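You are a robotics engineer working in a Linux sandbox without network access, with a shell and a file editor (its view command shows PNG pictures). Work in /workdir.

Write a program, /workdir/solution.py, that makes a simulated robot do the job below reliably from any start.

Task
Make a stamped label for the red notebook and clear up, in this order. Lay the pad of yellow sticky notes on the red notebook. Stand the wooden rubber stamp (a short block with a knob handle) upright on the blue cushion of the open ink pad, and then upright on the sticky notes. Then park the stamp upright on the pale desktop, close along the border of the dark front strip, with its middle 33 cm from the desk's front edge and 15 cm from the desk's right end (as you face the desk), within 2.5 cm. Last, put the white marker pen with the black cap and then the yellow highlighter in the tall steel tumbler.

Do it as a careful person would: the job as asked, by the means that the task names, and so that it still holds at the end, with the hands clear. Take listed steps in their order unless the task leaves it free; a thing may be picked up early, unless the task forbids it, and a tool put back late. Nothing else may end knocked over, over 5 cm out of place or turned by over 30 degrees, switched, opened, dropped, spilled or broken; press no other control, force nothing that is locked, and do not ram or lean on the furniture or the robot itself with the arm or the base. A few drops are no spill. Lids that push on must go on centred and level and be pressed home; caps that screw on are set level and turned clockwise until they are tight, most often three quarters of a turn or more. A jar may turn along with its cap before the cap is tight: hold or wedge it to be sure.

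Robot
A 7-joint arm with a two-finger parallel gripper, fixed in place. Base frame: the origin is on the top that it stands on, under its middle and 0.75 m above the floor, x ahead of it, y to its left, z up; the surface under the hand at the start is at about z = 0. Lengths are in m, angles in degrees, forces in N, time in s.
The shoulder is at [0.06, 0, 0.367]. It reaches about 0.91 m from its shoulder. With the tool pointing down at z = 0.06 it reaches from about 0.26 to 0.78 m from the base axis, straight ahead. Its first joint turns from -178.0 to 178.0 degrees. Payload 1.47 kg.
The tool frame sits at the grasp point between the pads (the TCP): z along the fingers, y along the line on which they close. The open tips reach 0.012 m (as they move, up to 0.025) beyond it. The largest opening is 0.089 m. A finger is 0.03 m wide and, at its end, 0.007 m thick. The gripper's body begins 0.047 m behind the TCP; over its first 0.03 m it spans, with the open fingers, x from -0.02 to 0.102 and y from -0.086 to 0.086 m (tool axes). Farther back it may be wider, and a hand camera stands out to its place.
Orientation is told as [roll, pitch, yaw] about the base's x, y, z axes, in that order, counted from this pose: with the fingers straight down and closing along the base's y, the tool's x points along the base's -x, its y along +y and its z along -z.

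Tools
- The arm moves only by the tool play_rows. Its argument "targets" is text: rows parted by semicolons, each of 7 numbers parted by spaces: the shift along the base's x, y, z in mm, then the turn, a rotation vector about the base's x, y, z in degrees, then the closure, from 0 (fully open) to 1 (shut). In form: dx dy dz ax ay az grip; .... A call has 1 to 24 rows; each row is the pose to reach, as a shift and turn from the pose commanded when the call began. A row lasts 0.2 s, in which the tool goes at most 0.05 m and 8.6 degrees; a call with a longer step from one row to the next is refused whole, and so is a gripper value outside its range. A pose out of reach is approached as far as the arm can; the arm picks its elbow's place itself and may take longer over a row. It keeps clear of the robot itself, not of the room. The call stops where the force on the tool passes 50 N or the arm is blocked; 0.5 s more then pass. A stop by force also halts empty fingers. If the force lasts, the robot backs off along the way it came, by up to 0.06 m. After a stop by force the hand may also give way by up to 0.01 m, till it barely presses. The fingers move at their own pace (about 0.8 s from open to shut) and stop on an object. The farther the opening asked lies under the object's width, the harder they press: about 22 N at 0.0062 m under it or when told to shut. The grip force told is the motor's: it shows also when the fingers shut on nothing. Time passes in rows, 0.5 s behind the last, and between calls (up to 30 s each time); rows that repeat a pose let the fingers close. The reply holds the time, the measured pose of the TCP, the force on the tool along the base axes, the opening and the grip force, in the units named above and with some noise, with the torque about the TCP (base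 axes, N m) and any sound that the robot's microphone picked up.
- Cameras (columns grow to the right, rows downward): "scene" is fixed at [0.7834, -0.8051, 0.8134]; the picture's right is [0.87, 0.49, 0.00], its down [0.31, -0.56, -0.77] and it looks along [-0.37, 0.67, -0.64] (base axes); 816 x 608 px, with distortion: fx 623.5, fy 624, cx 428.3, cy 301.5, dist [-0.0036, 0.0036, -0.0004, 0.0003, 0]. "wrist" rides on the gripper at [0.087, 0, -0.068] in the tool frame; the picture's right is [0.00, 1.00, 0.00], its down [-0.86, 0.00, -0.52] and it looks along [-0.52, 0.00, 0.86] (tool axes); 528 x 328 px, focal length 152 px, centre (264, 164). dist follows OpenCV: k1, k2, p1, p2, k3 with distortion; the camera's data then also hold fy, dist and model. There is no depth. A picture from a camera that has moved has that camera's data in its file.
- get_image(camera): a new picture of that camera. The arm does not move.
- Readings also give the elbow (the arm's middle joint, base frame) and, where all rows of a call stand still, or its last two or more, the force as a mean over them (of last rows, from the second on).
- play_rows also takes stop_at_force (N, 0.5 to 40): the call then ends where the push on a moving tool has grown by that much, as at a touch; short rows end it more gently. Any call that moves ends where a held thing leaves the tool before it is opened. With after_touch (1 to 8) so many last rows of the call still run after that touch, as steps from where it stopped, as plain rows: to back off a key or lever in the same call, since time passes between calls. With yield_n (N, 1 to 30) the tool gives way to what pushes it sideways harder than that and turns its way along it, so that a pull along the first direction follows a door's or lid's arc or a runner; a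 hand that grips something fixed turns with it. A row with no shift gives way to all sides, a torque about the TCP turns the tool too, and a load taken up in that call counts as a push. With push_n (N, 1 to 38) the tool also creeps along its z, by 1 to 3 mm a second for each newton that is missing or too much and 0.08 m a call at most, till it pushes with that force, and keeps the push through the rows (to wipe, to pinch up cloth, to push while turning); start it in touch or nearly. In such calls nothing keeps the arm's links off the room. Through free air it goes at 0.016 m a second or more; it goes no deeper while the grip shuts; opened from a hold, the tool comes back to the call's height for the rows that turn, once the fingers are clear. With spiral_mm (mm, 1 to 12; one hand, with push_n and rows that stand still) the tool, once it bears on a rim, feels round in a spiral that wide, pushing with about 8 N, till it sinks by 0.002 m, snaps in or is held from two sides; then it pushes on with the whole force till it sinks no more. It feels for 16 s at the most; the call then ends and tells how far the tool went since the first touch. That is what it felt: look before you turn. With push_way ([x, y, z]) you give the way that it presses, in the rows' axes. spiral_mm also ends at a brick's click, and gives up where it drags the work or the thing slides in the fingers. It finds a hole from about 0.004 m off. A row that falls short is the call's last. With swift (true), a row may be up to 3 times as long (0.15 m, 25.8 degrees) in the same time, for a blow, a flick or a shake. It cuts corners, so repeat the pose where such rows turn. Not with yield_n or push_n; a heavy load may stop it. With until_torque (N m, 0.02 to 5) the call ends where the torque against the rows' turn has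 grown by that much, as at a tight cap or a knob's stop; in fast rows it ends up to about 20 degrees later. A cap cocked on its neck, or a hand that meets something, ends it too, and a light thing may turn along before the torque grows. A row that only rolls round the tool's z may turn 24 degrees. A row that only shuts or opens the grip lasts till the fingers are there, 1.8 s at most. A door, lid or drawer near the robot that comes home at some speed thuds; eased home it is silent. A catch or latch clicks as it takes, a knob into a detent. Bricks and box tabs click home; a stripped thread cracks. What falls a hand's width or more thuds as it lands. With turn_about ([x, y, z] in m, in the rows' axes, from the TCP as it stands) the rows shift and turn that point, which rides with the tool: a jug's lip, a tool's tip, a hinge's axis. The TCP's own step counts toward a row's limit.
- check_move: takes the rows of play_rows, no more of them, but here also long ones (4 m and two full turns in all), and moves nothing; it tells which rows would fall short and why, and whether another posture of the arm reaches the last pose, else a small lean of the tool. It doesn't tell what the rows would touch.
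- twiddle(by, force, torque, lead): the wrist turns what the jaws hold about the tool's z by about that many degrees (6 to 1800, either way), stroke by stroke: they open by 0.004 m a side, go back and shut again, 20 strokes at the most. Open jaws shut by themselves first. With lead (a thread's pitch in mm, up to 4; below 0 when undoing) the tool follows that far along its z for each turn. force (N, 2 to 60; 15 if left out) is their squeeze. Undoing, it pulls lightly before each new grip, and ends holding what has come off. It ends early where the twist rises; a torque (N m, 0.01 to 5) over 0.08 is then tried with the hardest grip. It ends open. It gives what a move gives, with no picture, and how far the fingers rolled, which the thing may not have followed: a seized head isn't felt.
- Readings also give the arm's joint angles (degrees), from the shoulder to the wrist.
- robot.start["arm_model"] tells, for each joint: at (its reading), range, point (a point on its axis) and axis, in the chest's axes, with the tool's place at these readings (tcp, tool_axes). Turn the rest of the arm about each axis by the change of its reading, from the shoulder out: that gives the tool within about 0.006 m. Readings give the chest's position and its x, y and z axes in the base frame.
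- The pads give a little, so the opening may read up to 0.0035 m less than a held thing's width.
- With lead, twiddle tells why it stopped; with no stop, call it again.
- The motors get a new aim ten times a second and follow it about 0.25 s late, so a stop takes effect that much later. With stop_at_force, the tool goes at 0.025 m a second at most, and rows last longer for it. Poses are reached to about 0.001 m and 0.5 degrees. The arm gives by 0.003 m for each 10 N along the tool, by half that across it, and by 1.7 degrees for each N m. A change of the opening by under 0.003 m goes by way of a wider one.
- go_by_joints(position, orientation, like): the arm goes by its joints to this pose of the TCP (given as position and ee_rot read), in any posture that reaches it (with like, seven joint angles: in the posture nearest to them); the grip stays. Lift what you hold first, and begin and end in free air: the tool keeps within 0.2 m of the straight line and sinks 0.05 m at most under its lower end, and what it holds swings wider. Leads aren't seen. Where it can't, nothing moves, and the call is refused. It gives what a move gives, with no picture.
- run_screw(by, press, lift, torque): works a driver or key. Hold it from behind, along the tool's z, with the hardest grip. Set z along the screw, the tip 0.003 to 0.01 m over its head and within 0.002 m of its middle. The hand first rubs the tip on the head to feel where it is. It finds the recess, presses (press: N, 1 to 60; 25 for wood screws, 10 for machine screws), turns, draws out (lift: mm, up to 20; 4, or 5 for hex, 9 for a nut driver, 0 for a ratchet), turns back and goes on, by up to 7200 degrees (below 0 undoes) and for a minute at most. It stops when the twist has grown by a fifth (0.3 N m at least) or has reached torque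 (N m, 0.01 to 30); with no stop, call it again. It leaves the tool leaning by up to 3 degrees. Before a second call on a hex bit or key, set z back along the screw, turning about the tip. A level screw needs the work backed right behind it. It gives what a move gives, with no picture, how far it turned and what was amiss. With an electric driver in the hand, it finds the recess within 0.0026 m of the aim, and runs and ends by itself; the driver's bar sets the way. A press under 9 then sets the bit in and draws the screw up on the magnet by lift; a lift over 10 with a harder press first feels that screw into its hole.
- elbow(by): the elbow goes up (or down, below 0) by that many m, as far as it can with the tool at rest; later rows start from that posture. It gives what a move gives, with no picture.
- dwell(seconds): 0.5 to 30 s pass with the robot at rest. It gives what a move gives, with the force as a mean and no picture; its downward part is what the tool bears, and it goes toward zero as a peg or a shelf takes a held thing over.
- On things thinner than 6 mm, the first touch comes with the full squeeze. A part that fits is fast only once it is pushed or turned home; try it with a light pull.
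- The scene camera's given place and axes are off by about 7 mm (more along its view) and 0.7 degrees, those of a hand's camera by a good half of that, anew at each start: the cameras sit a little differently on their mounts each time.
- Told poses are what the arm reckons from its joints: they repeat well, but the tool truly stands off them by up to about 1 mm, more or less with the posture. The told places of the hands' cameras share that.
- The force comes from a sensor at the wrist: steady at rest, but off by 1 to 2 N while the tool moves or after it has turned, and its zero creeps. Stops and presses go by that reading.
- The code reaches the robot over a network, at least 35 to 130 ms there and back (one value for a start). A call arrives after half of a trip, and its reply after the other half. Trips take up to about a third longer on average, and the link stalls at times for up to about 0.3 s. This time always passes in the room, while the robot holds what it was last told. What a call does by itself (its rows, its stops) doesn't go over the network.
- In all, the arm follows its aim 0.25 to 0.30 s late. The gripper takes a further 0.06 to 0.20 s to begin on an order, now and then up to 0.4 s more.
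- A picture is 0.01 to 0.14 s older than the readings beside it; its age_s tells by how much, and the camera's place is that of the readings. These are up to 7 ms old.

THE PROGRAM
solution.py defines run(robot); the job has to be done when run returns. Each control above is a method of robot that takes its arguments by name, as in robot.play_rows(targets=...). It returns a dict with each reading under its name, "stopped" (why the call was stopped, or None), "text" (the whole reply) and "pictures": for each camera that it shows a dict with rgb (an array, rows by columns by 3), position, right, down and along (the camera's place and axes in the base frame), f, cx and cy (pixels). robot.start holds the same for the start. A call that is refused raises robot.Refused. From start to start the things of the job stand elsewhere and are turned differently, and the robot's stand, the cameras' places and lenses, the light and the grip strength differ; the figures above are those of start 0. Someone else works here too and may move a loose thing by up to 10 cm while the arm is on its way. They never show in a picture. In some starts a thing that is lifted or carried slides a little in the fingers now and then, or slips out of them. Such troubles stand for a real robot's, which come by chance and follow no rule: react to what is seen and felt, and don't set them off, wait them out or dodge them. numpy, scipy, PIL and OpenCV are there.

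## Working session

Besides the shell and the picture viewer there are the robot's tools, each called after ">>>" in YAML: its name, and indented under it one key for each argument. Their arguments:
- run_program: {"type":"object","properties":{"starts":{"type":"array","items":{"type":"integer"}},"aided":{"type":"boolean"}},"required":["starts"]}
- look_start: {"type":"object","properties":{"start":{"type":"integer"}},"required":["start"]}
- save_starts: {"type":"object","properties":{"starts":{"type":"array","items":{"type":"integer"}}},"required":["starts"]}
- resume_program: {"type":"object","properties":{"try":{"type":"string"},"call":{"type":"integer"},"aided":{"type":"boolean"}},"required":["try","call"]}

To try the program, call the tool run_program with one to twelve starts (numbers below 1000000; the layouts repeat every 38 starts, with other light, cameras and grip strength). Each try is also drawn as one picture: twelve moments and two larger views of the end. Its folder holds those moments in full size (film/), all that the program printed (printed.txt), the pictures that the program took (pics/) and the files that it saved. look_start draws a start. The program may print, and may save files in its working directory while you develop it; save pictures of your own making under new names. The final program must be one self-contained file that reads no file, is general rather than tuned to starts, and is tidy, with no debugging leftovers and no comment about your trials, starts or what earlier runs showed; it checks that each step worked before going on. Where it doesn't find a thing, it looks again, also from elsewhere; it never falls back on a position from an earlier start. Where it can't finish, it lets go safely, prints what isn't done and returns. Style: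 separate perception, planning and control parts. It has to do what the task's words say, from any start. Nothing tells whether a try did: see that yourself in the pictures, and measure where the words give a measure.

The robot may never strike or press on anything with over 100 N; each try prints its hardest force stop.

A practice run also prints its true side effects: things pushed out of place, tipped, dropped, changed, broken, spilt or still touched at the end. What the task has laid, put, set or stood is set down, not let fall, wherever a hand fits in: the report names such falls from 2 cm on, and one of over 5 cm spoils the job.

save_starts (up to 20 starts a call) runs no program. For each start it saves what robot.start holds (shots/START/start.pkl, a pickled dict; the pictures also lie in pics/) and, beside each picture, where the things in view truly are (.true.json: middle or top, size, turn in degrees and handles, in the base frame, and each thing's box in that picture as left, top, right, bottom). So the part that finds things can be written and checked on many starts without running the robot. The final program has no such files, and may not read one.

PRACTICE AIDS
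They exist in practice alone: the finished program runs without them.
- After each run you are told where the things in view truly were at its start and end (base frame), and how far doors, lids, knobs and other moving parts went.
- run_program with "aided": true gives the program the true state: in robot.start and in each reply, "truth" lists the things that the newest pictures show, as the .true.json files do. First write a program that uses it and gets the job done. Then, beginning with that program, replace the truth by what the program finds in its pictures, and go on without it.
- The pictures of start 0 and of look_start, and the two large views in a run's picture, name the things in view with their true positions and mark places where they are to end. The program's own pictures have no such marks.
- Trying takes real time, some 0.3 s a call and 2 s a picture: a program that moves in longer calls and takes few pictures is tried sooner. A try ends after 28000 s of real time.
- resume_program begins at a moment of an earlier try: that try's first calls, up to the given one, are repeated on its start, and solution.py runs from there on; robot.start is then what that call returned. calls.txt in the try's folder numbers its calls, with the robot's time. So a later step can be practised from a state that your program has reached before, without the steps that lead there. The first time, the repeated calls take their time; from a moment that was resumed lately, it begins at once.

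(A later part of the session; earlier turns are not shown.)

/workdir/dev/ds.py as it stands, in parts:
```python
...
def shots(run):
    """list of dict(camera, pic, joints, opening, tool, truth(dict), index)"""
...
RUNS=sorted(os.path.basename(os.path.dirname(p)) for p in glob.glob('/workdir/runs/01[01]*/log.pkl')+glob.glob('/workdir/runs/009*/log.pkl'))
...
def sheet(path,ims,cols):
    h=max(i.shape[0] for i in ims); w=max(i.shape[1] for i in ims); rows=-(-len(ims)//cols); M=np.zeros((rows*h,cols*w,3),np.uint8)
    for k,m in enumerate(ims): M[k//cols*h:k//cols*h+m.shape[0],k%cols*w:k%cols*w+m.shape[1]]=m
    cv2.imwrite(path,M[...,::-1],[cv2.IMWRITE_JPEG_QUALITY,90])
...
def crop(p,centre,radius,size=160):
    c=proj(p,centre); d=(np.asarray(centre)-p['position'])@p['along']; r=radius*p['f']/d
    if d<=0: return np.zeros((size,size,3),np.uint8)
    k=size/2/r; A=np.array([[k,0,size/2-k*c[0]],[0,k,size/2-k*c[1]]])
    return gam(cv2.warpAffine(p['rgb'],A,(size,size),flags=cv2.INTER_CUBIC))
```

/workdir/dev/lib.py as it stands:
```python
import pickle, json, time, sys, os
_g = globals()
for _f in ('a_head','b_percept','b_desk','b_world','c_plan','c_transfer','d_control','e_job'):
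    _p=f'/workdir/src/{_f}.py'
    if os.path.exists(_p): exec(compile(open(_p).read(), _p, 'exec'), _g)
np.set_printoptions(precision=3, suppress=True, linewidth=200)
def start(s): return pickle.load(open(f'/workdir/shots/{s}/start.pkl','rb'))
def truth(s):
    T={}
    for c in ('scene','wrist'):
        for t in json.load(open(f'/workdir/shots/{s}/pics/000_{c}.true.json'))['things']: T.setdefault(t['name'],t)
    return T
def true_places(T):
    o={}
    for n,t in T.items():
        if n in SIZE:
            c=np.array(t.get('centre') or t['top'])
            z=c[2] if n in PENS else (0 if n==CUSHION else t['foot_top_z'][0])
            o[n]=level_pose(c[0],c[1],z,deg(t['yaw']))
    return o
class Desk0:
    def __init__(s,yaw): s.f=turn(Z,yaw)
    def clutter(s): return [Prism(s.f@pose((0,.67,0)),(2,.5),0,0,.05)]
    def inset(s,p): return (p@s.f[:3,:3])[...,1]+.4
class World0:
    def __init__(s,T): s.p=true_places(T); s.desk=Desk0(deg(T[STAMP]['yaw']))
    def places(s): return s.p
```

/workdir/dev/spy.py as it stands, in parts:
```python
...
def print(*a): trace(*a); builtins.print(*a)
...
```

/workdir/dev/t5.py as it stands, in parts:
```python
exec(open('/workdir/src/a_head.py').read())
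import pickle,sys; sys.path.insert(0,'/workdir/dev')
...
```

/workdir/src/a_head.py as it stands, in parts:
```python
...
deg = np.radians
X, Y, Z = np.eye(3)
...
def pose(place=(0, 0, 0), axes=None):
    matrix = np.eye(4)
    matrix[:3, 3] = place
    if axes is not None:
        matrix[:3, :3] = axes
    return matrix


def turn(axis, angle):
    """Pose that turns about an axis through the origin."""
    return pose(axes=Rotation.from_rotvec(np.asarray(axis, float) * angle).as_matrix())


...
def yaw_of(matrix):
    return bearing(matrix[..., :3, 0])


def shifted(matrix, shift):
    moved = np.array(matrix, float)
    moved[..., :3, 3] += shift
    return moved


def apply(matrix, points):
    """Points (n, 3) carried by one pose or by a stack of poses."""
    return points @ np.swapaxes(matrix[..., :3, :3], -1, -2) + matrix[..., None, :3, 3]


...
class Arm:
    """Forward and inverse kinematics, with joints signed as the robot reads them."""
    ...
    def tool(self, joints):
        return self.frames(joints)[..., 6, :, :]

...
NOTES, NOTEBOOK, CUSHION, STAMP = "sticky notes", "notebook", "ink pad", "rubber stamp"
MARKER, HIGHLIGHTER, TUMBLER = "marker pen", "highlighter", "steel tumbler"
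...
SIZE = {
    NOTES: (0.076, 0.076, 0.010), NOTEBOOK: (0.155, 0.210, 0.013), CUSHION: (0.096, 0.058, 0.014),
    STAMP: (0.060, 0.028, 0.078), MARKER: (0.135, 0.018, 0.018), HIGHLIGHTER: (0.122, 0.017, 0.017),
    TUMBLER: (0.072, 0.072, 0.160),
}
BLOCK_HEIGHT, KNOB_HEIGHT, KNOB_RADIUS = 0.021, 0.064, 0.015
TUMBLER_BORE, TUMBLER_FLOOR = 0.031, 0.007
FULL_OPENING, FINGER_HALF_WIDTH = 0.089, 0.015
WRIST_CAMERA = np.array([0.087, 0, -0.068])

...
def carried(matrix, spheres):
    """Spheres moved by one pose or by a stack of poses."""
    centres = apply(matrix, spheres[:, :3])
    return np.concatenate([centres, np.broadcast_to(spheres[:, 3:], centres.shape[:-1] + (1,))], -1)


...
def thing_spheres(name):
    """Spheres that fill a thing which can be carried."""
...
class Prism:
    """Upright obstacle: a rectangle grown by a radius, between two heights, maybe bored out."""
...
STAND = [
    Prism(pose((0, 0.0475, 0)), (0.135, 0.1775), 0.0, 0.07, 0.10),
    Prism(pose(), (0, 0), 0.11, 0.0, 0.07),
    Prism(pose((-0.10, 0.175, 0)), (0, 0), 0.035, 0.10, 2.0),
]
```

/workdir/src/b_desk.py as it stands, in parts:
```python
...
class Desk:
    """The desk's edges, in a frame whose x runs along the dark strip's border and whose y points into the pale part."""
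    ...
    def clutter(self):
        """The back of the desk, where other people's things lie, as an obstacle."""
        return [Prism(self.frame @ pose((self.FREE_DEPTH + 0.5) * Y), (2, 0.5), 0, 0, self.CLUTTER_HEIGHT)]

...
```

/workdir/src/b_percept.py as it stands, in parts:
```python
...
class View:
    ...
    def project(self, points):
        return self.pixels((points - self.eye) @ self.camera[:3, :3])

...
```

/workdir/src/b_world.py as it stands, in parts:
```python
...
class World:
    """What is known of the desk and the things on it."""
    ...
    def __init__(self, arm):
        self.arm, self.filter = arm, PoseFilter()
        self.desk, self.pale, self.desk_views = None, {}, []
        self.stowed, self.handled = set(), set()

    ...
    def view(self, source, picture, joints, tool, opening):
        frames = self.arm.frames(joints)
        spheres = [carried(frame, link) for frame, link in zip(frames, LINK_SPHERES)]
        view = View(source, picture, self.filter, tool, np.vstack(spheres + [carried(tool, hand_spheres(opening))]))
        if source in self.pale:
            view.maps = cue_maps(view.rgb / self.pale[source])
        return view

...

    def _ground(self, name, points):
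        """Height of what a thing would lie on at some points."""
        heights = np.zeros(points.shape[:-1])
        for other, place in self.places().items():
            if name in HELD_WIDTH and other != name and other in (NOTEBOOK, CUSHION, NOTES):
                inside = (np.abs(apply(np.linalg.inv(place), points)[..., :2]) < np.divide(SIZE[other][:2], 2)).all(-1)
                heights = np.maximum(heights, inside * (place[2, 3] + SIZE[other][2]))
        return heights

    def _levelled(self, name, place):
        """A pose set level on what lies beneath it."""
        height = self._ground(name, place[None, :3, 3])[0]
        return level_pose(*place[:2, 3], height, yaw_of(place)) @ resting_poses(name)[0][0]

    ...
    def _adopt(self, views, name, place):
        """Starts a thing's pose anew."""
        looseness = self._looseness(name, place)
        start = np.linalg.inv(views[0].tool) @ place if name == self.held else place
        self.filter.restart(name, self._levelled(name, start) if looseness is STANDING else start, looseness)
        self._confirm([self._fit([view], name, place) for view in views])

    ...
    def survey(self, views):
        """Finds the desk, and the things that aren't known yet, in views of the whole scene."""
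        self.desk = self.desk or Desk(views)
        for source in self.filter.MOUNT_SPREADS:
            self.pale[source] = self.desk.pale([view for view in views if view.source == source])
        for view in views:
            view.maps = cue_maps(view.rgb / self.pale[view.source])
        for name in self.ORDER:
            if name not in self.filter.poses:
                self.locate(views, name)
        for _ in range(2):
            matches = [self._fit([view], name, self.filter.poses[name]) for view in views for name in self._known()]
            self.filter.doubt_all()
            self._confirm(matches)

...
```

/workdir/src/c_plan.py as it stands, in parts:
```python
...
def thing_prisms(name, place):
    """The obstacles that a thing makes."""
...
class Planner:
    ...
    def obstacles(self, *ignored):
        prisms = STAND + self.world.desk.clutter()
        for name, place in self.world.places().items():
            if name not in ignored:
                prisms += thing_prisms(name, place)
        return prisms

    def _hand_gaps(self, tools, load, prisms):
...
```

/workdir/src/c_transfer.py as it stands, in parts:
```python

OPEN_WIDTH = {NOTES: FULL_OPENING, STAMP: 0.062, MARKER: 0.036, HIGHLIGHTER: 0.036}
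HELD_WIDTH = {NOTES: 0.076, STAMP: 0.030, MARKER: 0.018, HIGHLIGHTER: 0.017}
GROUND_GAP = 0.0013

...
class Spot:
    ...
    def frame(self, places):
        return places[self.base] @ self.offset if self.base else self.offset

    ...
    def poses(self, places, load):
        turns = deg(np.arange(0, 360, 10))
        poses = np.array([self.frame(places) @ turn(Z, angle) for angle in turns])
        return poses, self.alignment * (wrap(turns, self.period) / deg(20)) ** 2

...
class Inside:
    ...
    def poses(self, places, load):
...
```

```bash
cd /workdir && cat src/b_desk.py dev/rp.py dev/ds.py dev/p1.py dev/t12.py dev/t9.py; ls runs; cat shots/0/pics/000_scene.true.json | head -c 3000
```

```text
def strongest_edge(views, frame, span, offsets, turns, tint, focus=0.3):
    """The line on the desktop, near a frame's x axis, across which the log colour grows most by a tint.

    Returns the line's frame and the mean growth towards its y. What is nearer than focus counts most.
    """
    grid = np.dstack([*np.meshgrid(np.linspace(*span, 60), offsets), np.zeros((len(offsets), 60))])
    sums, counts = np.zeros((2, len(turns), len(offsets) - 4))
    for (k, angle), view in itertools.product(enumerate(turns), views):
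        points = apply(frame @ turn(Z, angle), grid)
        shades = view.colours(points) @ tint
        steps = np.clip(shades[4:] - shades[:-4], -1, 1)
        weights = np.isfinite(steps) / (focus ** 2 + dot(points - view.eye, points - view.eye)[2:-2]) ** 2
        sums[k] += (weights * np.nan_to_num(steps)).sum(1)
        counts[k] += weights.sum(1)
    scores = ndimage.gaussian_filter1d(sums / (counts + 0.5 * counts.max() + 1e-9), 1.0)
    k, j = np.unravel_index(scores.argmax(), scores.shape)
    return frame @ turn(Z, turns[k]) @ pose(offsets[j + 2] * Y), sums[k, j] / (counts[k, j] + 1e-9)


class Desk:
    """The desk's edges, in a frame whose x runs along the dark strip's border and whose y points into the pale part."""

    BRIGHTER, GREYER = np.full(3, 1 / 3), np.array([-3.0, 0, 3.0])
    PARKING_FROM_FRONT, PARKING_FROM_END = 0.33, 0.15
    FREE_DEPTH, CLUTTER_HEIGHT = 0.26, 0.05

    def __init__(self, views):
        self.frame, growth = strongest_edge(
            views, pose(), (0.15, 0.85), np.arange(-0.32, 0.32, 0.01), deg(np.arange(-180, 180, 2)), self.BRIGHTER, 3)
        if growth < 0.4:
            raise Trouble("the desk's dark strip isn't to be seen")
        self.front, self.end = -self.PARKING_FROM_FRONT, 1.0

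    def measure(self, views):
        """Finds the border, the right end and the front edge exactly."""
        def crosswise(x):
            return self.frame @ level_pose(x, 0, 0, np.pi / 2)

        middle = 0.6 * self.end
        border = strongest_edge(views, self.frame @ pose(middle * X), (-0.35, 0.3), np.arange(-0.04, 0.04, 0.0015),
                                deg(np.arange(-3, 3.1, 0.25)), self.BRIGHTER)[0]
        self.frame = border @ pose(-middle * X)
        end = strongest_edge(views, crosswise(0.9), (0.01, 0.45), np.arange(-0.4, 0.4, 0.005), [0], self.BRIGHTER)[0]
        end, end_growth = strongest_edge(views, end, (0.01, 0.3), np.arange(-0.02, 0.02, 0.0015), [0], self.BRIGHTER)
        front, front_growth = strongest_edge(
            views, self.frame, (0.15, 0.85), np.arange(-0.45, -0.15, 0.004), [0], self.GREYER)
        if end_growth < 0.2:
            raise Trouble("the desk's right end isn't to be seen")
        self.end = self.local(end[:3, 3])[0]
        if front_growth > 0.1:
            self.front = self.local(front[:3, 3])[1]

    def local(self, points):
        return (points - self.frame[:3, 3]) @ self.frame[:3, :3]

    def pale(self, views):
        """The pale top's colour in some views of one camera."""
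        band = np.dstack([*np.meshgrid(np.linspace(0.15, 0.85, 60), np.linspace(0.03, 0.2, 12)), np.zeros((12, 60))])
        colours = np.vstack([view.colours(apply(self.frame, band)).reshape(-1, 3) for view in views])
        colours = colours[np.isfinite(colours[:, 0])]
        if len(colours) < 30:
            return np.percentile(views[0].rgb, 80, (0, 1)).astype(np.float32)
        brightness = colours.mean(1)
        low, high = np.percentile(brightness, (45, 85))
        return np.exp(np.median(colours[(brightness >= low) & (brightness <= high)], 0)) - 6

    def inset(self, points):
        """How far points lie inside the front edge and the right end."""
        local = self.local(points)
        return np.minimum(local[..., 1] - self.front, self.end - local[..., 0])

    def clutter(self):
        """The back of the desk, where other people's things lie, as an obstacle."""
        return [Prism(self.frame @ pose((self.FREE_DEPTH + 0.5) * Y), (2, 0.5), 0, 0, self.CLUTTER_HEIGHT)]

    def parking(self):
        """Where the stamp is to stand: at the given measures, and wholly on the pale top."""
        depth = np.clip(self.front + self.PARKING_FROM_FRONT, SIZE[STAMP][1] / 2 + 0.007, 0.03)
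        return self.frame @ pose((self.end - self.PARKING_FROM_END, depth, 0))
# replay logged runs through the World
from t12 import *
from t9 import draw
def replay(run,verbose=False,hook=None):
    L=pickle.load(open(f'/workdir/runs/{run}/log.pkl','rb')); S,sh=shots(run); arm=Arm(S); W=World(arm); t0=time.time()
    vs=[W.view(s['camera'],s['pic'],s['joints'],s['tool'],s['opening']) for s in sh[:6]]
    W.survey(vs); W.desk.measure([v for v in vs if v.source=='wrist']); T=true_places(sh[5]['truth']); d=W.desk
    print(run,' '.join(err(n,W.places()[n],T[n]) if n in W.places() else n+' NONE' for n in World.ORDER),'| %.1f %.3f f%.3f e%.3f'%(np.degrees(yaw_of(d.frame)),d.frame[:3,3]@d.frame[:3,1],d.front,d.end),'%.1fs'%(time.time()-t0))
    byi={s['index']:s for s in sh[6:]}; out=[]; ad=W._adopt
    def adopt(vs,nm,pl): m=W._fit(vs,nm,pl); out.append('ADOPT[%d %s q%.2f s%.2f d%.0f]'%(i,nm[:6],m.quality,m.worth,1000*pose_gap(pl,W.filter.place(nm,vs[0].tool))[0])); ad(vs,nm,pl)
    W._adopt=adopt
    for i,(n,kw,r) in enumerate(L):
        if i<=sh[5]['index']: continue
        if 'position' in r:
            tool=pose(r['position'],Rotation.from_euler('xyz',r['ee_rot'],degrees=True).as_matrix()@np.diag([-1.,1,-1])); g=r['grasp_force']>10 and r['finger_gap']>.008
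            if g and not W.held:
                nm=min((k for k in HELD_WIDTH if k in W.places()),key=lambda k:abs(HELD_WIDTH[k]-r['finger_gap'])*5+np.linalg.norm((W.places()[k]-tool)[:3,3]))
                out.append('TAKE '+err(nm,W.places()[nm],T[nm])); W.take(nm,tool)
            elif W.held and not g:
                nm=W.held; W.release(tool)
                if nm in PENS and r['finger_gap']>.02: W.stowed.add(nm)
        if i in byi and i-1 not in byi:
            ss=[byi[k] for k in (i,i+1) if k in byi]; s=ss[0]; T=true_places(s['truth']); v=[W.view(s['camera'],s['pic'],s['joints'],s['tool'],s['opening']) for s in ss]
            P=W.places(); near=min(P,key=lambda k:np.linalg.norm((T[k]-s['tool'])[:2,3]))
            seen=W.observe(v,[near] if s['camera']=='wrist' else [])
            if near not in seen and s['camera']=='wrist' and not W.held and np.linalg.norm((T[near]-s['tool'])[:2,3])<.1: out.append('unseen[%d %s]'%(i,near[:6]))
            if W.held and W.held in s['now']:
                p=W.filter.place(W.held,s['tool']); c=apply(p,np.array([[0,0,0 if W.held in PENS else SIZE[W.held][2]/2]]))[0]; e=1000*np.linalg.norm(c-s['now'][W.held]['centre'])
                if e>4 or verbose: out.append('held[%d %s %s %.0fmm%s]'%(i,W.held[:6],s['camera'][0],e,'' if W.held in seen else ' unseen'))
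            if hook: hook(W,v,s,T)
    print('    ',' '.join(out),'| %.0fs'%(time.time()-t0),(1000*W.filter.poses['wrist'][:3,3]).round(1),flush=True)
    return W
if __name__=='__main__':
    for run in sys.argv[1:] or RUNS: replay(run)
from lib import *
import glob
def shots(run):
    """list of dict(camera, pic, joints, opening, tool, truth(dict), index)"""
    L=pickle.load(open(f'/workdir/runs/{run}/log.pkl','rb')); out=[]; T={}; last=None
    for i,(n,kw,r) in enumerate(L):
        if 'position' in r: last=r
        now={}
        for t in r.get('truth') or []:
            k=t['name']+(' body' if t['name']=='ink pad' and 'centre' in t else ''); now[k]=t
        T={**T,**now}
        for cam,p in (r.get('pictures') or {}).items():
            R=Rotation.from_euler('xyz',last['ee_rot'],degrees=True).as_matrix()@np.diag([-1.,1,-1])
            out.append(dict(camera=cam,pic=p,joints=deg(last['joint angles']),opening=last['finger_gap'],grip=last['grasp_force'],tool=pose(last['position'],R),truth=T,now=now,index=i))
    return L[0][2],out
RUNS=sorted(os.path.basename(os.path.dirname(p)) for p in glob.glob('/workdir/runs/01[01]*/log.pkl')+glob.glob('/workdir/runs/009*/log.pkl'))
def proj(c,P):
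    d=np.asarray(P,float)-c['position']; x=d@c['right']; y=d@c['down']; z=d@c['along']
    return np.stack([c['f']*x/z+c['cx'],c.get('fy',c['f'])*y/z+c['cy']],-1)
def sheet(path,ims,cols):
    h=max(i.shape[0] for i in ims); w=max(i.shape[1] for i in ims); rows=-(-len(ims)//cols); M=np.zeros((rows*h,cols*w,3),np.uint8)
    for k,m in enumerate(ims): M[k//cols*h:k//cols*h+m.shape[0],k%cols*w:k%cols*w+m.shape[1]]=m
    cv2.imwrite(path,M[...,::-1],[cv2.IMWRITE_JPEG_QUALITY,90])
def gam(m): return (255*(m/255.)**.7).astype(np.uint8)
def crop(p,centre,radius,size=160):
    c=proj(p,centre); d=(np.asarray(centre)-p['position'])@p['along']; r=radius*p['f']/d
    if d<=0: return np.zeros((size,size,3),np.uint8)
    k=size/2/r; A=np.array([[k,0,size/2-k*c[0]],[0,k,size/2-k*c[1]]])
    return gam(cv2.warpAffine(p['rgb'],A,(size,size),flags=cv2.INTER_CUBIC))
from lib import *
def desc(st):
    z=st.tool[:3,2]; return 't%2.0f'%np.degrees(np.arccos(-z[2]))+('f' if st.tool[2,0]<-.05 else ' ')
for s in map(int,sys.argv[1:]) if len(sys.argv)>1 else range(38):
    S=start(s); T=truth(s); W=World0(T); arm=Arm(S); P=TransferPlanner(arm,W); out=[]; t0=time.time()
    dx=np.hypot(*T['desk right end']['top'][:2]) if 'desk right end' in T else .1
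    park=W.desk.f@pose((.8,-.07,0))
    q=deg(S['joint angles'])
    for name,goal in ((NOTES,lambda:Spot(W.p[NOTEBOOK]@pose((0,0,.013)),NOTEBOOK,np.pi/2,.05)),(STAMP,lambda:Spot(W.p[CUSHION]@pose((0,0,.014)),CUSHION,np.pi,1)),
        (STAMP,lambda:Spot(W.p[NOTES]@pose((0,0,.01)),NOTES,np.pi/2,.05)),(STAMP,lambda:Spot(park,None,np.pi,4)),(MARKER,lambda:Inside(W.p[TUMBLER])),(HIGHLIGHTER,lambda:Inside(W.p[TUMBLER]))):
        g=goal(); r=P.transfer(name,g)
        if r is None:
            out.append('  ---NONE---   ')
            if name in PENS: del W.p[name]
            else: W.p[name]=g.frame
            continue
        a,b,c=r; ih=np.linalg.inv(a.tool)@W.p[name]
        r1=P.route(q,a.entry_joints,Load(OPEN_WIDTH[name]),P.obstacles()); r2=P.route(a.exit_joints,b.entry_joints,Load(HELD_WIDTH[name],name,ih),P.obstacles(name)); q=b.exit_joints
        W.p[name]=b.tool@ih
        x=''
        if name in PENS: x='d%2.0f'%(1000*(W.p[name][2,3]-SIZE[name][0]/2-.007)); del W.p[name]
        out.append('%s>%s %4.1f %s%s%s'%(desc(a),desc(b),c,len(r1) if r1 else 'X',len(r2) if r2 else 'X',x))
    print('%2d'%s,' | '.join(out),'%.0fs'%(time.time()-t0),flush=True)
from ds import *
def err(n,p,t):
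    per={NOTES:90,TUMBLER:1e-3,MARKER:360,CUSHION:360}.get(n,180)
    return '%s(%3.0f %3.0f %3.0f°)'%(n[:3] if n!=NOTEBOOK else 'boo',*(1000*(p-t)[:2,3]),np.degrees(wrap(yaw_of(p)-yaw_of(t),deg(per))))
if __name__=='__main__':
  for run in sys.argv[1:] or RUNS:
    S,sh=shots(run); arm=Arm(S); W=World(arm); t0=time.time()
    vs=[W.view(s['camera'],s['pic'],s['joints'],s['tool'],s['opening']) for s in sh[:6]]
    W.survey(vs); W.desk.measure([v for v in vs if v.source=='wrist']); T=true_places(sh[5]['truth']); d=W.desk
    print(run,' '.join(err(n,W.places()[n],T[n]) if n in W.places() else n+' NONE' for n in World.ORDER),'| %.1f %.3f f%.3f e%.3f'%(np.degrees(yaw_of(d.frame)),d.frame[:3,3]@d.frame[:3,1],d.front,d.end),'%.1fs'%(time.time()-t0))
    print('     ',[(1000*W.filter.poses[c][:3,3]).round(1).tolist()+Rotation.from_matrix(W.filter.poses[c][:3,:3]).as_rotvec(degrees=True).round(2).tolist() for c in('wrist','scene')],(1000*W.filter.spread('wrist')).round(1))
from ds import *
def mkview(S,s,arm,ref):
    fr=arm.frames(s['joints']); sp=np.vstack([carried(fr[k],b) for k,b in enumerate(LINK_SPHERES)]+[carried(s['tool'],hand_spheres(s['opening']))])
    v=View(s['pic'],sp); v.maps=cue_maps(v.rgb/ref); return v
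def draw(v,name,place,sg,rad,size=300):
    c=v.project(apply(place,np.array([[0,0,SIZE[name][2]/2 if name not in PENS else 0]])))[0]; d=np.linalg.norm(place[:3,3]-v.eye); r=rad*v.focal[0]/d; k=size/2/r
    A=np.array([[k,0,size/2-k*c[0]],[0,k,size/2-k*c[1]]]); m=gam(cv2.warpAffine(v.rgb.clip(0,255).astype(np.uint8),A,(size,size),flags=cv2.INTER_CUBIC))
    def pt(u): return tuple(np.round(A@np.append(u,1)).astype(int).tolist())
    o=outline(name,place,v.eye,160); P=apply(place,o.points)
    for u,ok in zip(v.project(P),v.shows(P)): cv2.circle(m,pt(u),1,(0,255,255) if ok else (255,0,255),-1)
    if sg:
        u=v.project(apply(place,sg.points))+sg.misses(place)[:,None]*sg.directions
        for x,w in zip(u,sg.weights): cv2.circle(m,pt(x),2,(int(255*(1-w)),int(255*w),0),1)
        cv2.putText(m,'q%.2f s%.2f'%(sg.quality,sg.share),(3,14),0,.5,(255,255,255),1)
    return m
002_start1
004_start0
005_start0
006_start0
007_start0
008_start0
009_start0
010_start1
010_start2
010_start3
010_start6
011_start10
011_start12
011_start13
011_start19
011_start34
011_start4
011_start5
011_start7
{"time_s": 0.0, "things": [{"name": "sticky notes", "centre": [0.655, -0.348, 0.005], "size": [0.076, 0.076, 0.01], "yaw": 160.0, "tilt": 0, "foot_top_z": [0.0, 0.01], "box": [464, 491, 540, 564]}, {"name": "notebook", "centre": [0.453, -0.243, 0.007], "size": [0.155, 0.21, 0.013], "yaw": 99.0, "tilt": 0, "foot_top_z": [0.0, 0.013], "box": [339, 369, 489, 474]}, {"name": "rubber stamp", "centre": [0.756, -0.152, 0.039], "size": [0.062, 0.03, 0.078], "yaw": 0.0, "tilt": 0, "foot_top_z": [0.0, 0.078], "box": [589, 421, 635, 469]}, {"name": "ink pad", "top": [0.713, 0.104, 0.014], "size": [0.096, 0.058], "yaw": -150.0}, {"name": "marker pen", "centre": [0.375, 0.082, 0.009], "size": [0.135, 0.02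, 0.018], "yaw": -151.0, "tilt": 0, "foot_top_z": [0.0, 0.018], "box": [428, 290, 495, 300]}, {"name": "steel tumbler", "centre": [0.516, 0.063, 0.08], "size": [0.074, 0.072, 0.16], "yaw": 106.0, "tilt": 0, "foot_top_z": [0.0, 0.16], "box": [503, 248, 552, 337]}, {"name": "highlighter", "centre": [0.139, -0.174, 0.009], "size": [0.122, 0.017, 0.017], "yaw": -82.0, "tilt": 0, "foot_top_z": [0.0, 0.017], "box": [270, 308, 309, 354]}]}
```

View /workdir/start0/pics/000_scene.png

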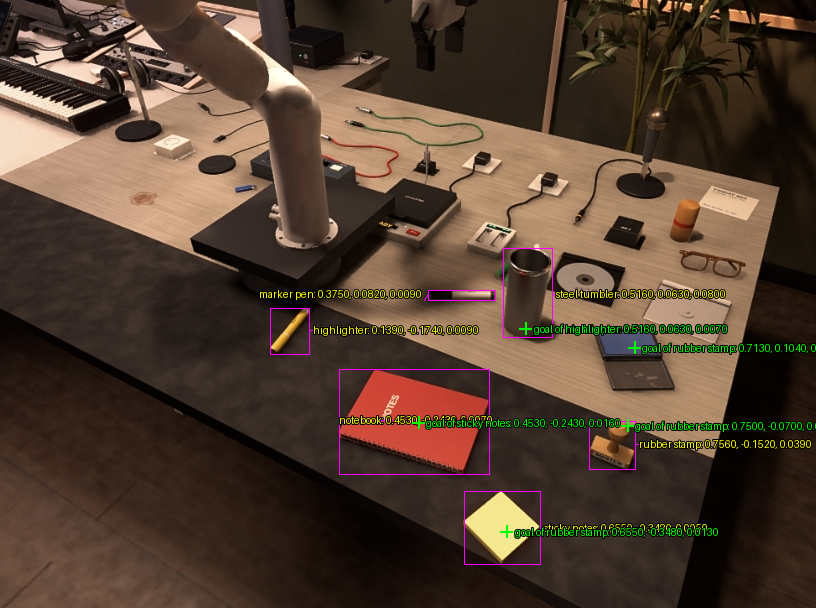

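```bash
cd /workdir/dev && cat > u1.py <<'E'
from lib import *
for s in range(40):
    S=start(s); T=truth(s); arm=Arm(S); W=World(arm); q=deg(S['joint angles'])
    vs=[W.view(c,p,q,arm.tool(q),S['finger_gap']) for c,p in S['pictures'].items()]
    try:
        d=Desk(vs); print(s,'%.0f/%.0f %.3f'%(np.degrees(yaw_of(d.frame)),T[STAMP]['yaw'],d.frame[:3,3]@d.frame[:3,1]),end=' | ')
    except Trouble as t: print(s,'NONE',end=' | ')
E
time python3 u1.py
cat > u2.py <<'E'
from ds import *
ims=[]
for run in RUNS:
    S,sh=shots(run); row=[]
    for s in sh[6:]:
        if s['camera']!='wrist' or s['grip']>10: continue
        t=np.array(s['truth'][TUMBLER]['centre'])+[0,0,.08]; e=np.array(s['pic']['position'])
        if np.linalg.norm((e-t)[:2])<.03: row.append(crop(s['pic'],t,.05,150))
    if len(row)>=3: ims+=row[:1]+row[-2:]
sheet('/tmp/u2.jpg',ims,9)
E
python3 u2.py
```

```text
0 0/0 -0.070 | 1 0/0 -0.080 | 2 0/0 -0.080 | 3 0/0 -0.080 | 4 0/0 -0.070 | 5 0/0 -0.080 | 6 0/0 -0.070 | 7 0/0 -0.080 | 8 0/0 -0.080 | 9 0/0 -0.090 | 10 0/0 -0.090 | 11 0/0 -0.090 | 12 0/0 -0.080 | 13 0/0 -0.070 | 14 0/0 -0.070 | 15 0/0 -0.080 | 16 0/0 -0.060 | 17 0/0 -0.080 | 18 0/0 -0.080 | 19 -2/0 -0.070 | 20 0/0 -0.070 | 21 0/0 -0.070 | 22 -46/-45 -0.060 | 23 0/0 -0.080 | 24 0/0 -0.070 | 25 0/0 -0.070 | 26 -2/0 -0.060 | 27 0/0 -0.080 | 28 44/45 -0.070 | 29 0/0 -0.090 | 30 0/0 -0.070 | 31 0/0 -0.080 | 32 0/0 -0.070 | 33 0/0 -0.080 | 34 -44/-45 -0.090 | 35 0/0 -0.070 | 36 46/45 -0.080 | 37 2/0 -0.090 | 38 0/0 -0.070 | 39 0/0 -0.070 | 
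real	0m8.129s
user	0m12.803s
sys	0m0.519s
```

View /tmp/u2.jpg

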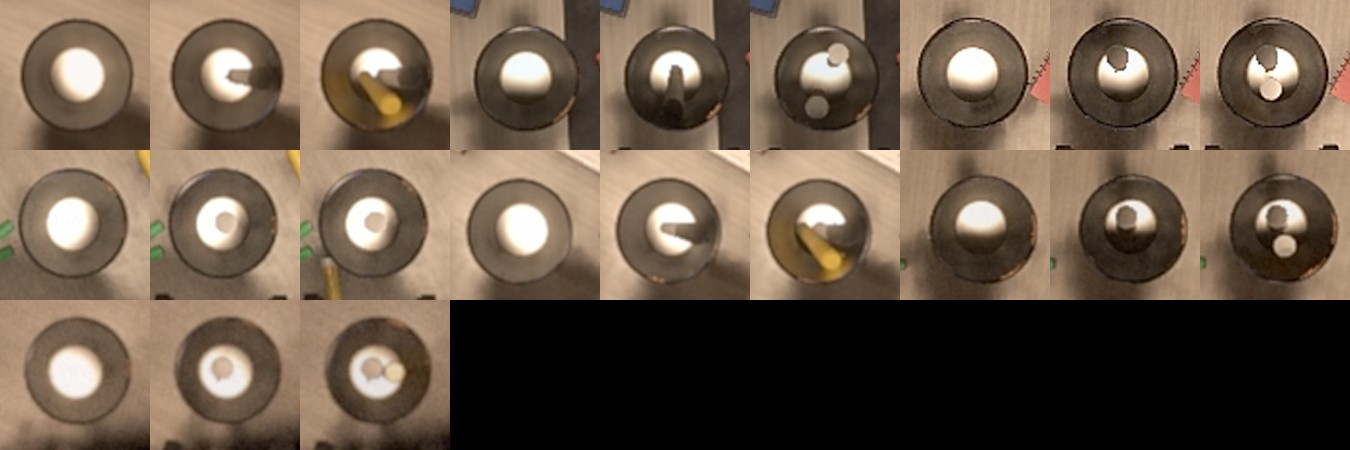

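```bash
cd /workdir && mkdir -p old && cp -r src old/src_v1 && python3 - <<'E'
import re
def sub(path, a, b, n=1):
    s=open(path).read(); assert s.count(a)>=1, (path,a); open(path,'w').write(s.replace(a,b) if n==0 else s.replace(a,b,n))
# constants
sub('src/c_transfer.py','''OPEN_WIDTH = {NOTES: FULL_OPENING, STAMP: 0.062, MARKER: 0.036, HIGHLIGHTER: 0.036}
HELD_WIDTH = {NOTES: 0.076, STAMP: 0.030, MARKER: 0.018, HIGHLIGHTER: 0.017}
''','')
sub('src/a_head.py','''WRIST_CAMERA = np''','''OPEN_WIDTH = {NOTES: FULL_OPENING, STAMP: 0.062, MARKER: 0.036, HIGHLIGHTER: 0.036}
HELD_WIDTH = {NOTES: 0.076, STAMP: 0.030, MARKER: 0.018, HIGHLIGHTER: 0.017}
WRIST_CAMERA = np''')
# desk
sub('src/b_desk.py','np.arange(-0.45, -0.15, 0.004), [0], self.GREYER)','np.arange(-0.37, -0.28, 0.004), [0], self.GREYER)')
sub('src/b_desk.py','SIZE[STAMP][1] / 2 + 0.007, 0.03)','SIZE[STAMP][1] / 2 + 0.003, 0.024)')
# world
sub('src/b_world.py','self.desk, self.pale, self.desk_views = None, {}, []','self.desk, self.pale = None, {}')
sub('src/b_world.py','''        self.desk = self.desk or Desk(views)
''','')
sub('src/b_world.py','''"""Finds the desk, and the things that aren't known yet, in views of the whole scene."""''','''"""Finds the things that aren't known yet, and the cameras' offsets, in views of the whole desk."""''')
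sub('src/b_world.py','''    def _levelled(self, name, place):''','''    def beneath(self, name):
        """The flat things on which a thing lies, wholly or in part."""
        places = self.places()
        if name not in places:
            return []
        points = carried(places[name], thing_spheres(name))[:, :3]
        return [base for base in self._bases(name) if (self._top(base, points) > 0).any()]

    def levelled(self, name, place):''')
sub('src/b_world.py','self._levelled(','self.levelled(',0)
s=open('src/b_world.py').read()
a=s.index('    def _ground(self'); b=s.index('    def beneath(')
s=s[:a]+'''    def _bases(self, name):
        """The flat things on which a thing may lie."""
        return [base for base in (NOTEBOOK, CUSHION, NOTES) if name in HELD_WIDTH and base != name and base in self.places()]

    def _top(self, base, points):
        """Height of a flat thing's top under some points; 0 beside it."""
        place = self.filter.poses[base]
        inside = (np.abs(apply(np.linalg.inv(place), points)[..., :2]) < np.divide(SIZE[base][:2], 2)).all(-1)
        return inside * (place[2, 3] + SIZE[base][2])

    def _ground(self, name, points):
        """Height of what a thing would lie on at some points."""
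        return np.max([np.zeros(len(points))] + [self._top(base, points) for base in self._bases(name)], 0)

'''+s[b:]
s+='''
    def tumbler_inside(self, view):
        """A map of the log colours within the tumbler's rim; nan outside it."""
        steps = np.linspace(-1, 1, 45) * (TUMBLER_BORE - 0.003)
        grid = np.dstack([*np.meshgrid(steps, steps), np.zeros((len(steps),) * 2)])
        pixels = view.project(self.filter.poses[TUMBLER][:3, 3] + SIZE[TUMBLER][2] * Z + grid).astype(np.float32)
        logs = np.log(cv2.remap(cv2.GaussianBlur(view.rgb, (0, 0), 0.8), pixels, None, cv2.INTER_LINEAR) + 15)
        return np.where(np.linalg.norm(grid, axis=-1, keepdims=True) <= steps[-1], logs, np.nan)


def changed_share(before, after):
    """The share of a map of log colours that has changed, apart from exposure and small shifts."""
    after = after - np.nanmedian(after - before)
    low = ndimage.minimum_filter(np.nan_to_num(before, nan=9), (5, 5, 1))
    high = ndimage.maximum_filter(np.nan_to_num(before, nan=0), (5, 5, 1))
    return (np.maximum(after - high, low - after).max(-1) > 0.15).sum() / np.isfinite(before[..., 0]).sum()
'''
open('src/b_world.py','w').write(s)
# planner
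sub('src/c_plan.py','''        prisms = STAND + self.world.desk.clutter()
        for name, place in self.world.places().items():
            if name not in ignored:
                prisms += thing_prisms(name, place)
        return prisms
''','''        """What to keep clear of; fingers may come close to what an ignored thing lies on."""
        places, desk = self.world.places(), self.world.desk
        prisms = STAND + (desk.clutter() if desk else [])
        if TUMBLER not in places:
            prisms.append(Prism(pose(), (2, 2), 0, 0, SIZE[TUMBLER][2]))
        bases = {base for name in ignored if name in HELD_WIDTH for base in self.world.beneath(name)}
        for name, place in places.items():
            if name not in ignored:
                prisms += thing_prisms(name, shifted(place, -0.004 * Z) if name in bases else place)
        return prisms
''')
E
cat > dev/u3.py <<'E'
from ds import *
for run in RUNS:
    S,sh=shots(run); row=[]; arm=Arm(S); W=World(arm)
    for s in sh[6:]:
        if s['camera']!='wrist' or s['grip']>10: continue
        t=np.array(s['truth'][TUMBLER]['centre'])+[0,0,.08]; e=np.array(s['pic']['position'])
        if np.linalg.norm((e-t)[:2])<.03:
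            W.filter.poses[TUMBLER]=pose(t*[1,1,0]); row.append(W.tumbler_inside(W.view('wrist',s['pic'],s['joints'],s['tool'],s['opening'])))
    print(run,['%.3f'%changed_share(a,b) for a,b in zip(row,row[1:])])
E
cd dev; python3 u3.py
```

```text
009_start0 ['0.408']
010_start1 ['0.158', '0.383']
010_start2 ['0.129', '0.159']
010_start3 ['0.251', '0.069']
010_start6 []
011_start10 ['0.165', '0.000']
011_start12 ['0.251', '0.310']
011_start13 ['0.230', '0.192']
011_start19 []
011_start34 []
011_start4 []
011_start5 []
011_start7 ['0.223', '0.116']
```

```bash
cd /workdir/dev && cat > u4.py <<'E'
from lib import *
for s in range(38):
    T=truth(s); f=turn(Z,deg(T[STAMP]['yaw'])); P=true_places(T); sh=np.array([.06,0,0])
    print(s,' '.join('%s %s %s'%(k[5:],(np.array(t.get('top') or t['centre'])@f[:3,:3])[:2].round(3),t['size']) for k,t in T.items() if k.startswith('desk r')),'|',' '.join('%s %.2f'%(n[:3] if n!=NOTEBOOK else 'boo',np.linalg.norm((P[n][:3,3]-sh)[:2])) for n in World.ORDER))
E
python3 u4.py
```

```text
0  | boo 0.46 sti 0.69 ink 0.66 hig 0.19 rub 0.71 ste 0.46 mar 0.33
1  | boo 0.55 sti 0.66 ink 0.65 hig 0.33 rub 0.80 ste 0.34 mar 0.51
2  | boo 0.48 sti 0.82 ink 0.59 hig 0.24 rub 0.82 ste 0.46 mar 0.33
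3 right wing [0.1  0.02] [1.44, 0.22] | boo 0.52 sti 0.84 ink 0.63 hig 0.35 rub 0.71 ste 0.45 mar 0.22
4 right wing [0.15 0.02] [1.44, 0.22] | boo 0.50 sti 0.68 ink 0.80 hig 0.24 rub 0.71 ste 0.57 mar 0.27
5 right wing [0.15 0.02] [1.44, 0.22] | boo 0.56 sti 0.77 ink 0.82 hig 0.28 rub 0.76 ste 0.52 mar 0.38
6  | boo 0.61 sti 0.81 ink 0.55 hig 0.27 rub 0.73 ste 0.31 mar 0.17
7  | boo 0.44 sti 0.76 ink 0.74 hig 0.33 rub 0.69 ste 0.21 mar 0.37
8 right wing [0.1  0.02] [1.44, 0.22] | boo 0.61 sti 0.57 ink 0.56 hig 0.26 rub 0.60 ste 0.44 mar 0.28
9 right wing [0.2  0.02] [1.44, 0.22] | boo 0.65 sti 0.79 ink 0.71 hig 0.55 rub 0.90 ste 0.40 mar 0.20
10 right wing [0.1  0.02] [1.44, 0.22] | boo 0.44 sti 0.83 ink 0.64 hig 0.37 rub 0.84 ste 0.40 mar 0.17
11  | boo 0.48 sti 0.84 ink 0.67 hig 0.18 rub 0.56 ste 0.19 mar 0.43
12  | boo 0.43 sti 0.65 ink 0.58 hig 0.21 rub 0.65 ste 0.30 mar 0.20
13 right wing [0.1  0.02] [1.44, 0.22] | boo 0.46 sti 0.83 ink 0.76 hig 0.18 rub 0.65 ste 0.49 mar 0.22
14  | boo 0.50 sti 0.74 ink 0.56 hig 0.41 rub 0.79 ste 0.59 mar 0.19
15 right wing [0.1  0.02] [1.44, 0.22] | boo 0.55 sti 0.83 ink 0.74 hig 0.29 rub 0.82 ste 0.45 mar 0.35
16 right wing [0.1  0.02] [1.44, 0.22] | boo 0.45 sti 0.82 ink 0.78 hig 0.17 rub 0.79 ste 0.54 mar 0.33
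17 right wing [0.1  0.02] [1.44, 0.22] | boo 0.46 sti 0.84 ink 0.58 hig 0.19 rub 0.74 ste 0.40 mar 0.28
18  | boo 0.44 sti 0.84 ink 0.55 hig 0.38 rub 0.49 ste 0.30 mar 0.18
19 right wing [0.2  0.02] [1.44, 0.22] | boo 0.59 sti 0.79 ink 0.76 hig 0.16 rub 0.61 ste 0.31 mar 0.38
20  | boo 0.42 sti 0.77 ink 0.60 hig 0.36 rub 0.61 ste 0.45 mar 0.35
21  | boo 0.44 sti 0.77 ink 0.58 hig 0.25 rub 0.61 ste 0.41 mar 0.20
22  | boo 0.40 sti 0.79 ink 0.59 hig 0.40 rub 0.42 ste 0.25 mar 0.10
23 right wing [0.1  0.02] [1.44, 0.22] | boo 0.34 sti 0.80 ink 0.68 hig 0.18 rub 0.66 ste 0.28 mar 0.47
24 right wing [0.1  0.02] [1.44, 0.22] | boo 0.52 sti 0.84 ink 0.64 hig 0.29 rub 0.68 ste 0.25 mar 0.29
25 right wing [0.1  0.02] [1.44, 0.22] | boo 0.46 sti 0.67 ink 0.53 hig 0.21 rub 0.62 ste 0.30 mar 0.31
26 right wing [0.1  0.02] [1.44, 0.22] | boo 0.44 sti 0.81 ink 0.57 hig 0.34 rub 0.77 ste 0.26 mar 0.18
27 right wing [0.1  0.02] [1.44, 0.22] | boo 0.56 sti 0.78 ink 0.77 hig 0.44 rub 0.57 ste 0.34 mar 0.13
28  | boo 0.47 sti 0.83 ink 0.62 hig 0.30 rub 0.76 ste 0.34 mar 0.41
29 right wing [0.1  0.02] [1.44, 0.22] | boo 0.42 sti 0.75 ink 0.60 hig 0.47 rub 0.85 ste 0.32 mar 0.20
30  | boo 0.48 sti 0.75 ink 0.65 hig 0.42 rub 0.62 ste 0.44 mar 0.27
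31 right wing [0.15 0.02] [1.44, 0.22] | boo 0.46 sti 0.56 ink 0.62 hig 0.34 rub 0.74 ste 0.44 mar 0.34
32  | boo 0.46 sti 0.75 ink 0.59 hig 0.45 rub 0.65 ste 0.40 mar 0.16
33 right wing [0.1  0.02] [1.44, 0.22] | boo 0.53 sti 0.83 ink 0.70 hig 0.22 rub 0.59 ste 0.46 mar 0.27
34 right wing [0.15 0.02] [1.44, 0.22] | boo 0.58 sti 0.81 ink 0.72 hig 0.22 rub 0.67 ste 0.47 mar 0.38
35  | boo 0.45 sti 0.78 ink 0.65 hig 0.26 rub 0.44 ste 0.33 mar 0.16
36  | boo 0.45 sti 0.84 ink 0.71 hig 0.19 rub 0.71 ste 0.27 mar 0.46
37  | boo 0.42 sti 0.81 ink 0.59 hig 0.12 rub 0.58 ste 0.50 mar 0.33
```

```bash
cd /workdir/dev && cat > u5.py <<'E'
from lib import *
for s in range(38):
    S=start(s); a=Arm(S); T=truth(s); P=true_places(T); k=apply(P[STAMP],KNOB_HEIGHT*Z[None])[0]
    print(s,a.shoulder,'%.3f'%np.linalg.norm(k-a.shoulder),'%.3f'%np.linalg.norm(P[NOTES][:3,3]-a.shoulder),end=' | ' if s%3<2 else '\n')
for s in (9,18,24,22,6,35,37): print(s,{n:(P[:2,3].round(3).tolist(),round(np.degrees(yaw_of(P)))) for n,P in true_places(truth(s)).items()})
E
python3 u5.py; python3 - <<'E'
import cv2,numpy as np
ims=[cv2.imread(f'/workdir/shots/{s}/pics/000_scene.png') for s in (9,18,22,37)]
ims=[(255*(cv2.resize(m,(816,608))/255.)**.7).astype(np.uint8) for m in ims]
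cv2.imwrite('/tmp/u5.jpg',np.vstack([np.hstack(ims[:2]),np.hstack(ims[2:])]))
E
```

```text
0 [0.06  0.    0.367] 0.774 0.781 | 1 [0.06  0.    0.367] 0.854 0.757 | 2 [0.06  0.    0.367] 0.876 0.899
3 [ 0.06  -0.     0.367] 0.775 0.915 | 4 [0.06  0.    0.367] 0.773 0.772 | 5 [0.06  0.    0.367] 0.820 0.850
6 [0.06  0.    0.367] 0.788 0.893 | 7 [0.06  0.    0.367] 0.758 0.843 | 8 [0.06  0.    0.367] 0.674 0.677
9 [ 0.06  -0.     0.367] 0.947 0.869 | 10 [ 0.06  -0.     0.367] 0.896 0.905 | 11 [ 0.06  -0.     0.367] 0.634 0.918
12 [0.06  0.    0.367] 0.719 0.746 | 13 [ 0.06  -0.     0.367] 0.718 0.904 | 14 [0.06  0.    0.367] 0.848 0.829
15 [0.06  0.    0.367] 0.873 0.912 | 16 [0.06  0.    0.367] 0.844 0.894 | 17 [0.06  0.    0.367] 0.798 0.915
18 [0.06  0.    0.367] 0.574 0.918 | 19 [ 0.06  -0.     0.367] 0.684 0.875 | 20 [0.06  0.    0.367] 0.682 0.853
21 [0.06  0.    0.367] 0.682 0.855 | 22 [0.06  0.    0.367] 0.514 0.873 | 23 [0.06  0.    0.367] 0.727 0.879
24 [0.06  0.    0.367] 0.743 0.916 | 25 [0.06  0.    0.367] 0.686 0.766 | 26 [0.06  0.    0.367] 0.826 0.891
27 [ 0.06  -0.     0.367] 0.645 0.864 | 28 [ 0.06  -0.     0.367] 0.814 0.910 | 29 [0.06  0.    0.367] 0.899 0.836
30 [0.06  0.    0.367] 0.688 0.838 | 31 [ 0.06  -0.     0.367] 0.801 0.668 | 32 [ 0.06  -0.     0.367] 0.719 0.833
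33 [0.06  0.    0.367] 0.660 0.904 | 34 [0.06  0.    0.367] 0.738 0.893 | 35 [0.06  0.    0.367] 0.533 0.859
36 [0.06  0.    0.367] 0.772 0.918 | 37 [0.06  0.    0.367] 0.655 0.894 | 9 {'sticky notes': ([0.82, -0.206], -128), 'notebook': ([0.622, -0.32], -82), 'rubber stamp': ([0.957, -0.023], 0), 'ink pad': ([0.769, 0.009], 109), 'marker pen': ([0.254, -0.047], 35), 'steel tumbler': ([0.443, 0.112], 32), 'highlighter': ([0.588, -0.161], -41)}
18 {'sticky notes': ([0.855, -0.275], -66), 'notebook': ([0.342, -0.339], -86), 'rubber stamp': ([0.516, -0.172], 0), 'ink pad': ([0.61, 0.061], -37), 'marker pen': ([0.238, -0.036], 65), 'steel tumbler': ([0.34, 0.117], 86), 'highlighter': ([0.409, -0.159], -49)}
24 {'sticky notes': ([0.872, -0.21], -56), 'notebook': ([0.487, -0.297], -164), 'rubber stamp': ([0.719, -0.16], 0), 'ink pad': ([0.7, 0.053], 7), 'marker pen': ([0.352, -0.018], 161), 'steel tumbler': ([0.287, 0.093], 162), 'highlighter': ([0.126, -0.282], 6)}
22 {'sticky notes': ([0.309, -0.752], 24), 'notebook': ([0.156, -0.392], -13), 'rubber stamp': ([0.359, -0.288], -45), 'ink pad': ([0.476, -0.413], -109), 'marker pen': ([0.124, -0.081], 48), 'steel tumbler': ([0.24, -0.17], -42), 'highlighter': ([-0.168, -0.331], -83)}
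6 {'sticky notes': ([0.84, -0.233], -35), 'notebook': ([0.642, -0.182], 174), 'rubber stamp': ([0.783, -0.077], 0), 'ink pad': ([0.609, 0.074], -164), 'marker pen': ([0.231, -0.015], 64), 'steel tumbler': ([0.337, 0.128], 37), 'highlighter': ([0.278, -0.16], 96)}
35 {'sticky notes': ([0.758, -0.342], -65), 'notebook': ([0.478, -0.155], -13), 'rubber stamp': ([0.499, -0.001], 0), 'ink pad': ([0.712, 0.038], -36), 'marker pen': ([0.22, 0.015], -118), 'steel tumbler': ([0.366, 0.116], 88), 'highlighter': ([0.245, -0.188], -107)}
37 {'sticky notes': ([0.799, -0.343], -113), 'notebook': ([0.372, -0.288], 139), 'rubber stamp': ([0.608, -0.193], 0), 'ink pad': ([0.635, 0.114], 101), 'marker pen': ([0.379, -0.068], 179), 'steel tumbler': ([0.558, -0.05], -20), 'highlighter': ([0.183, -0.019], -96)}
```

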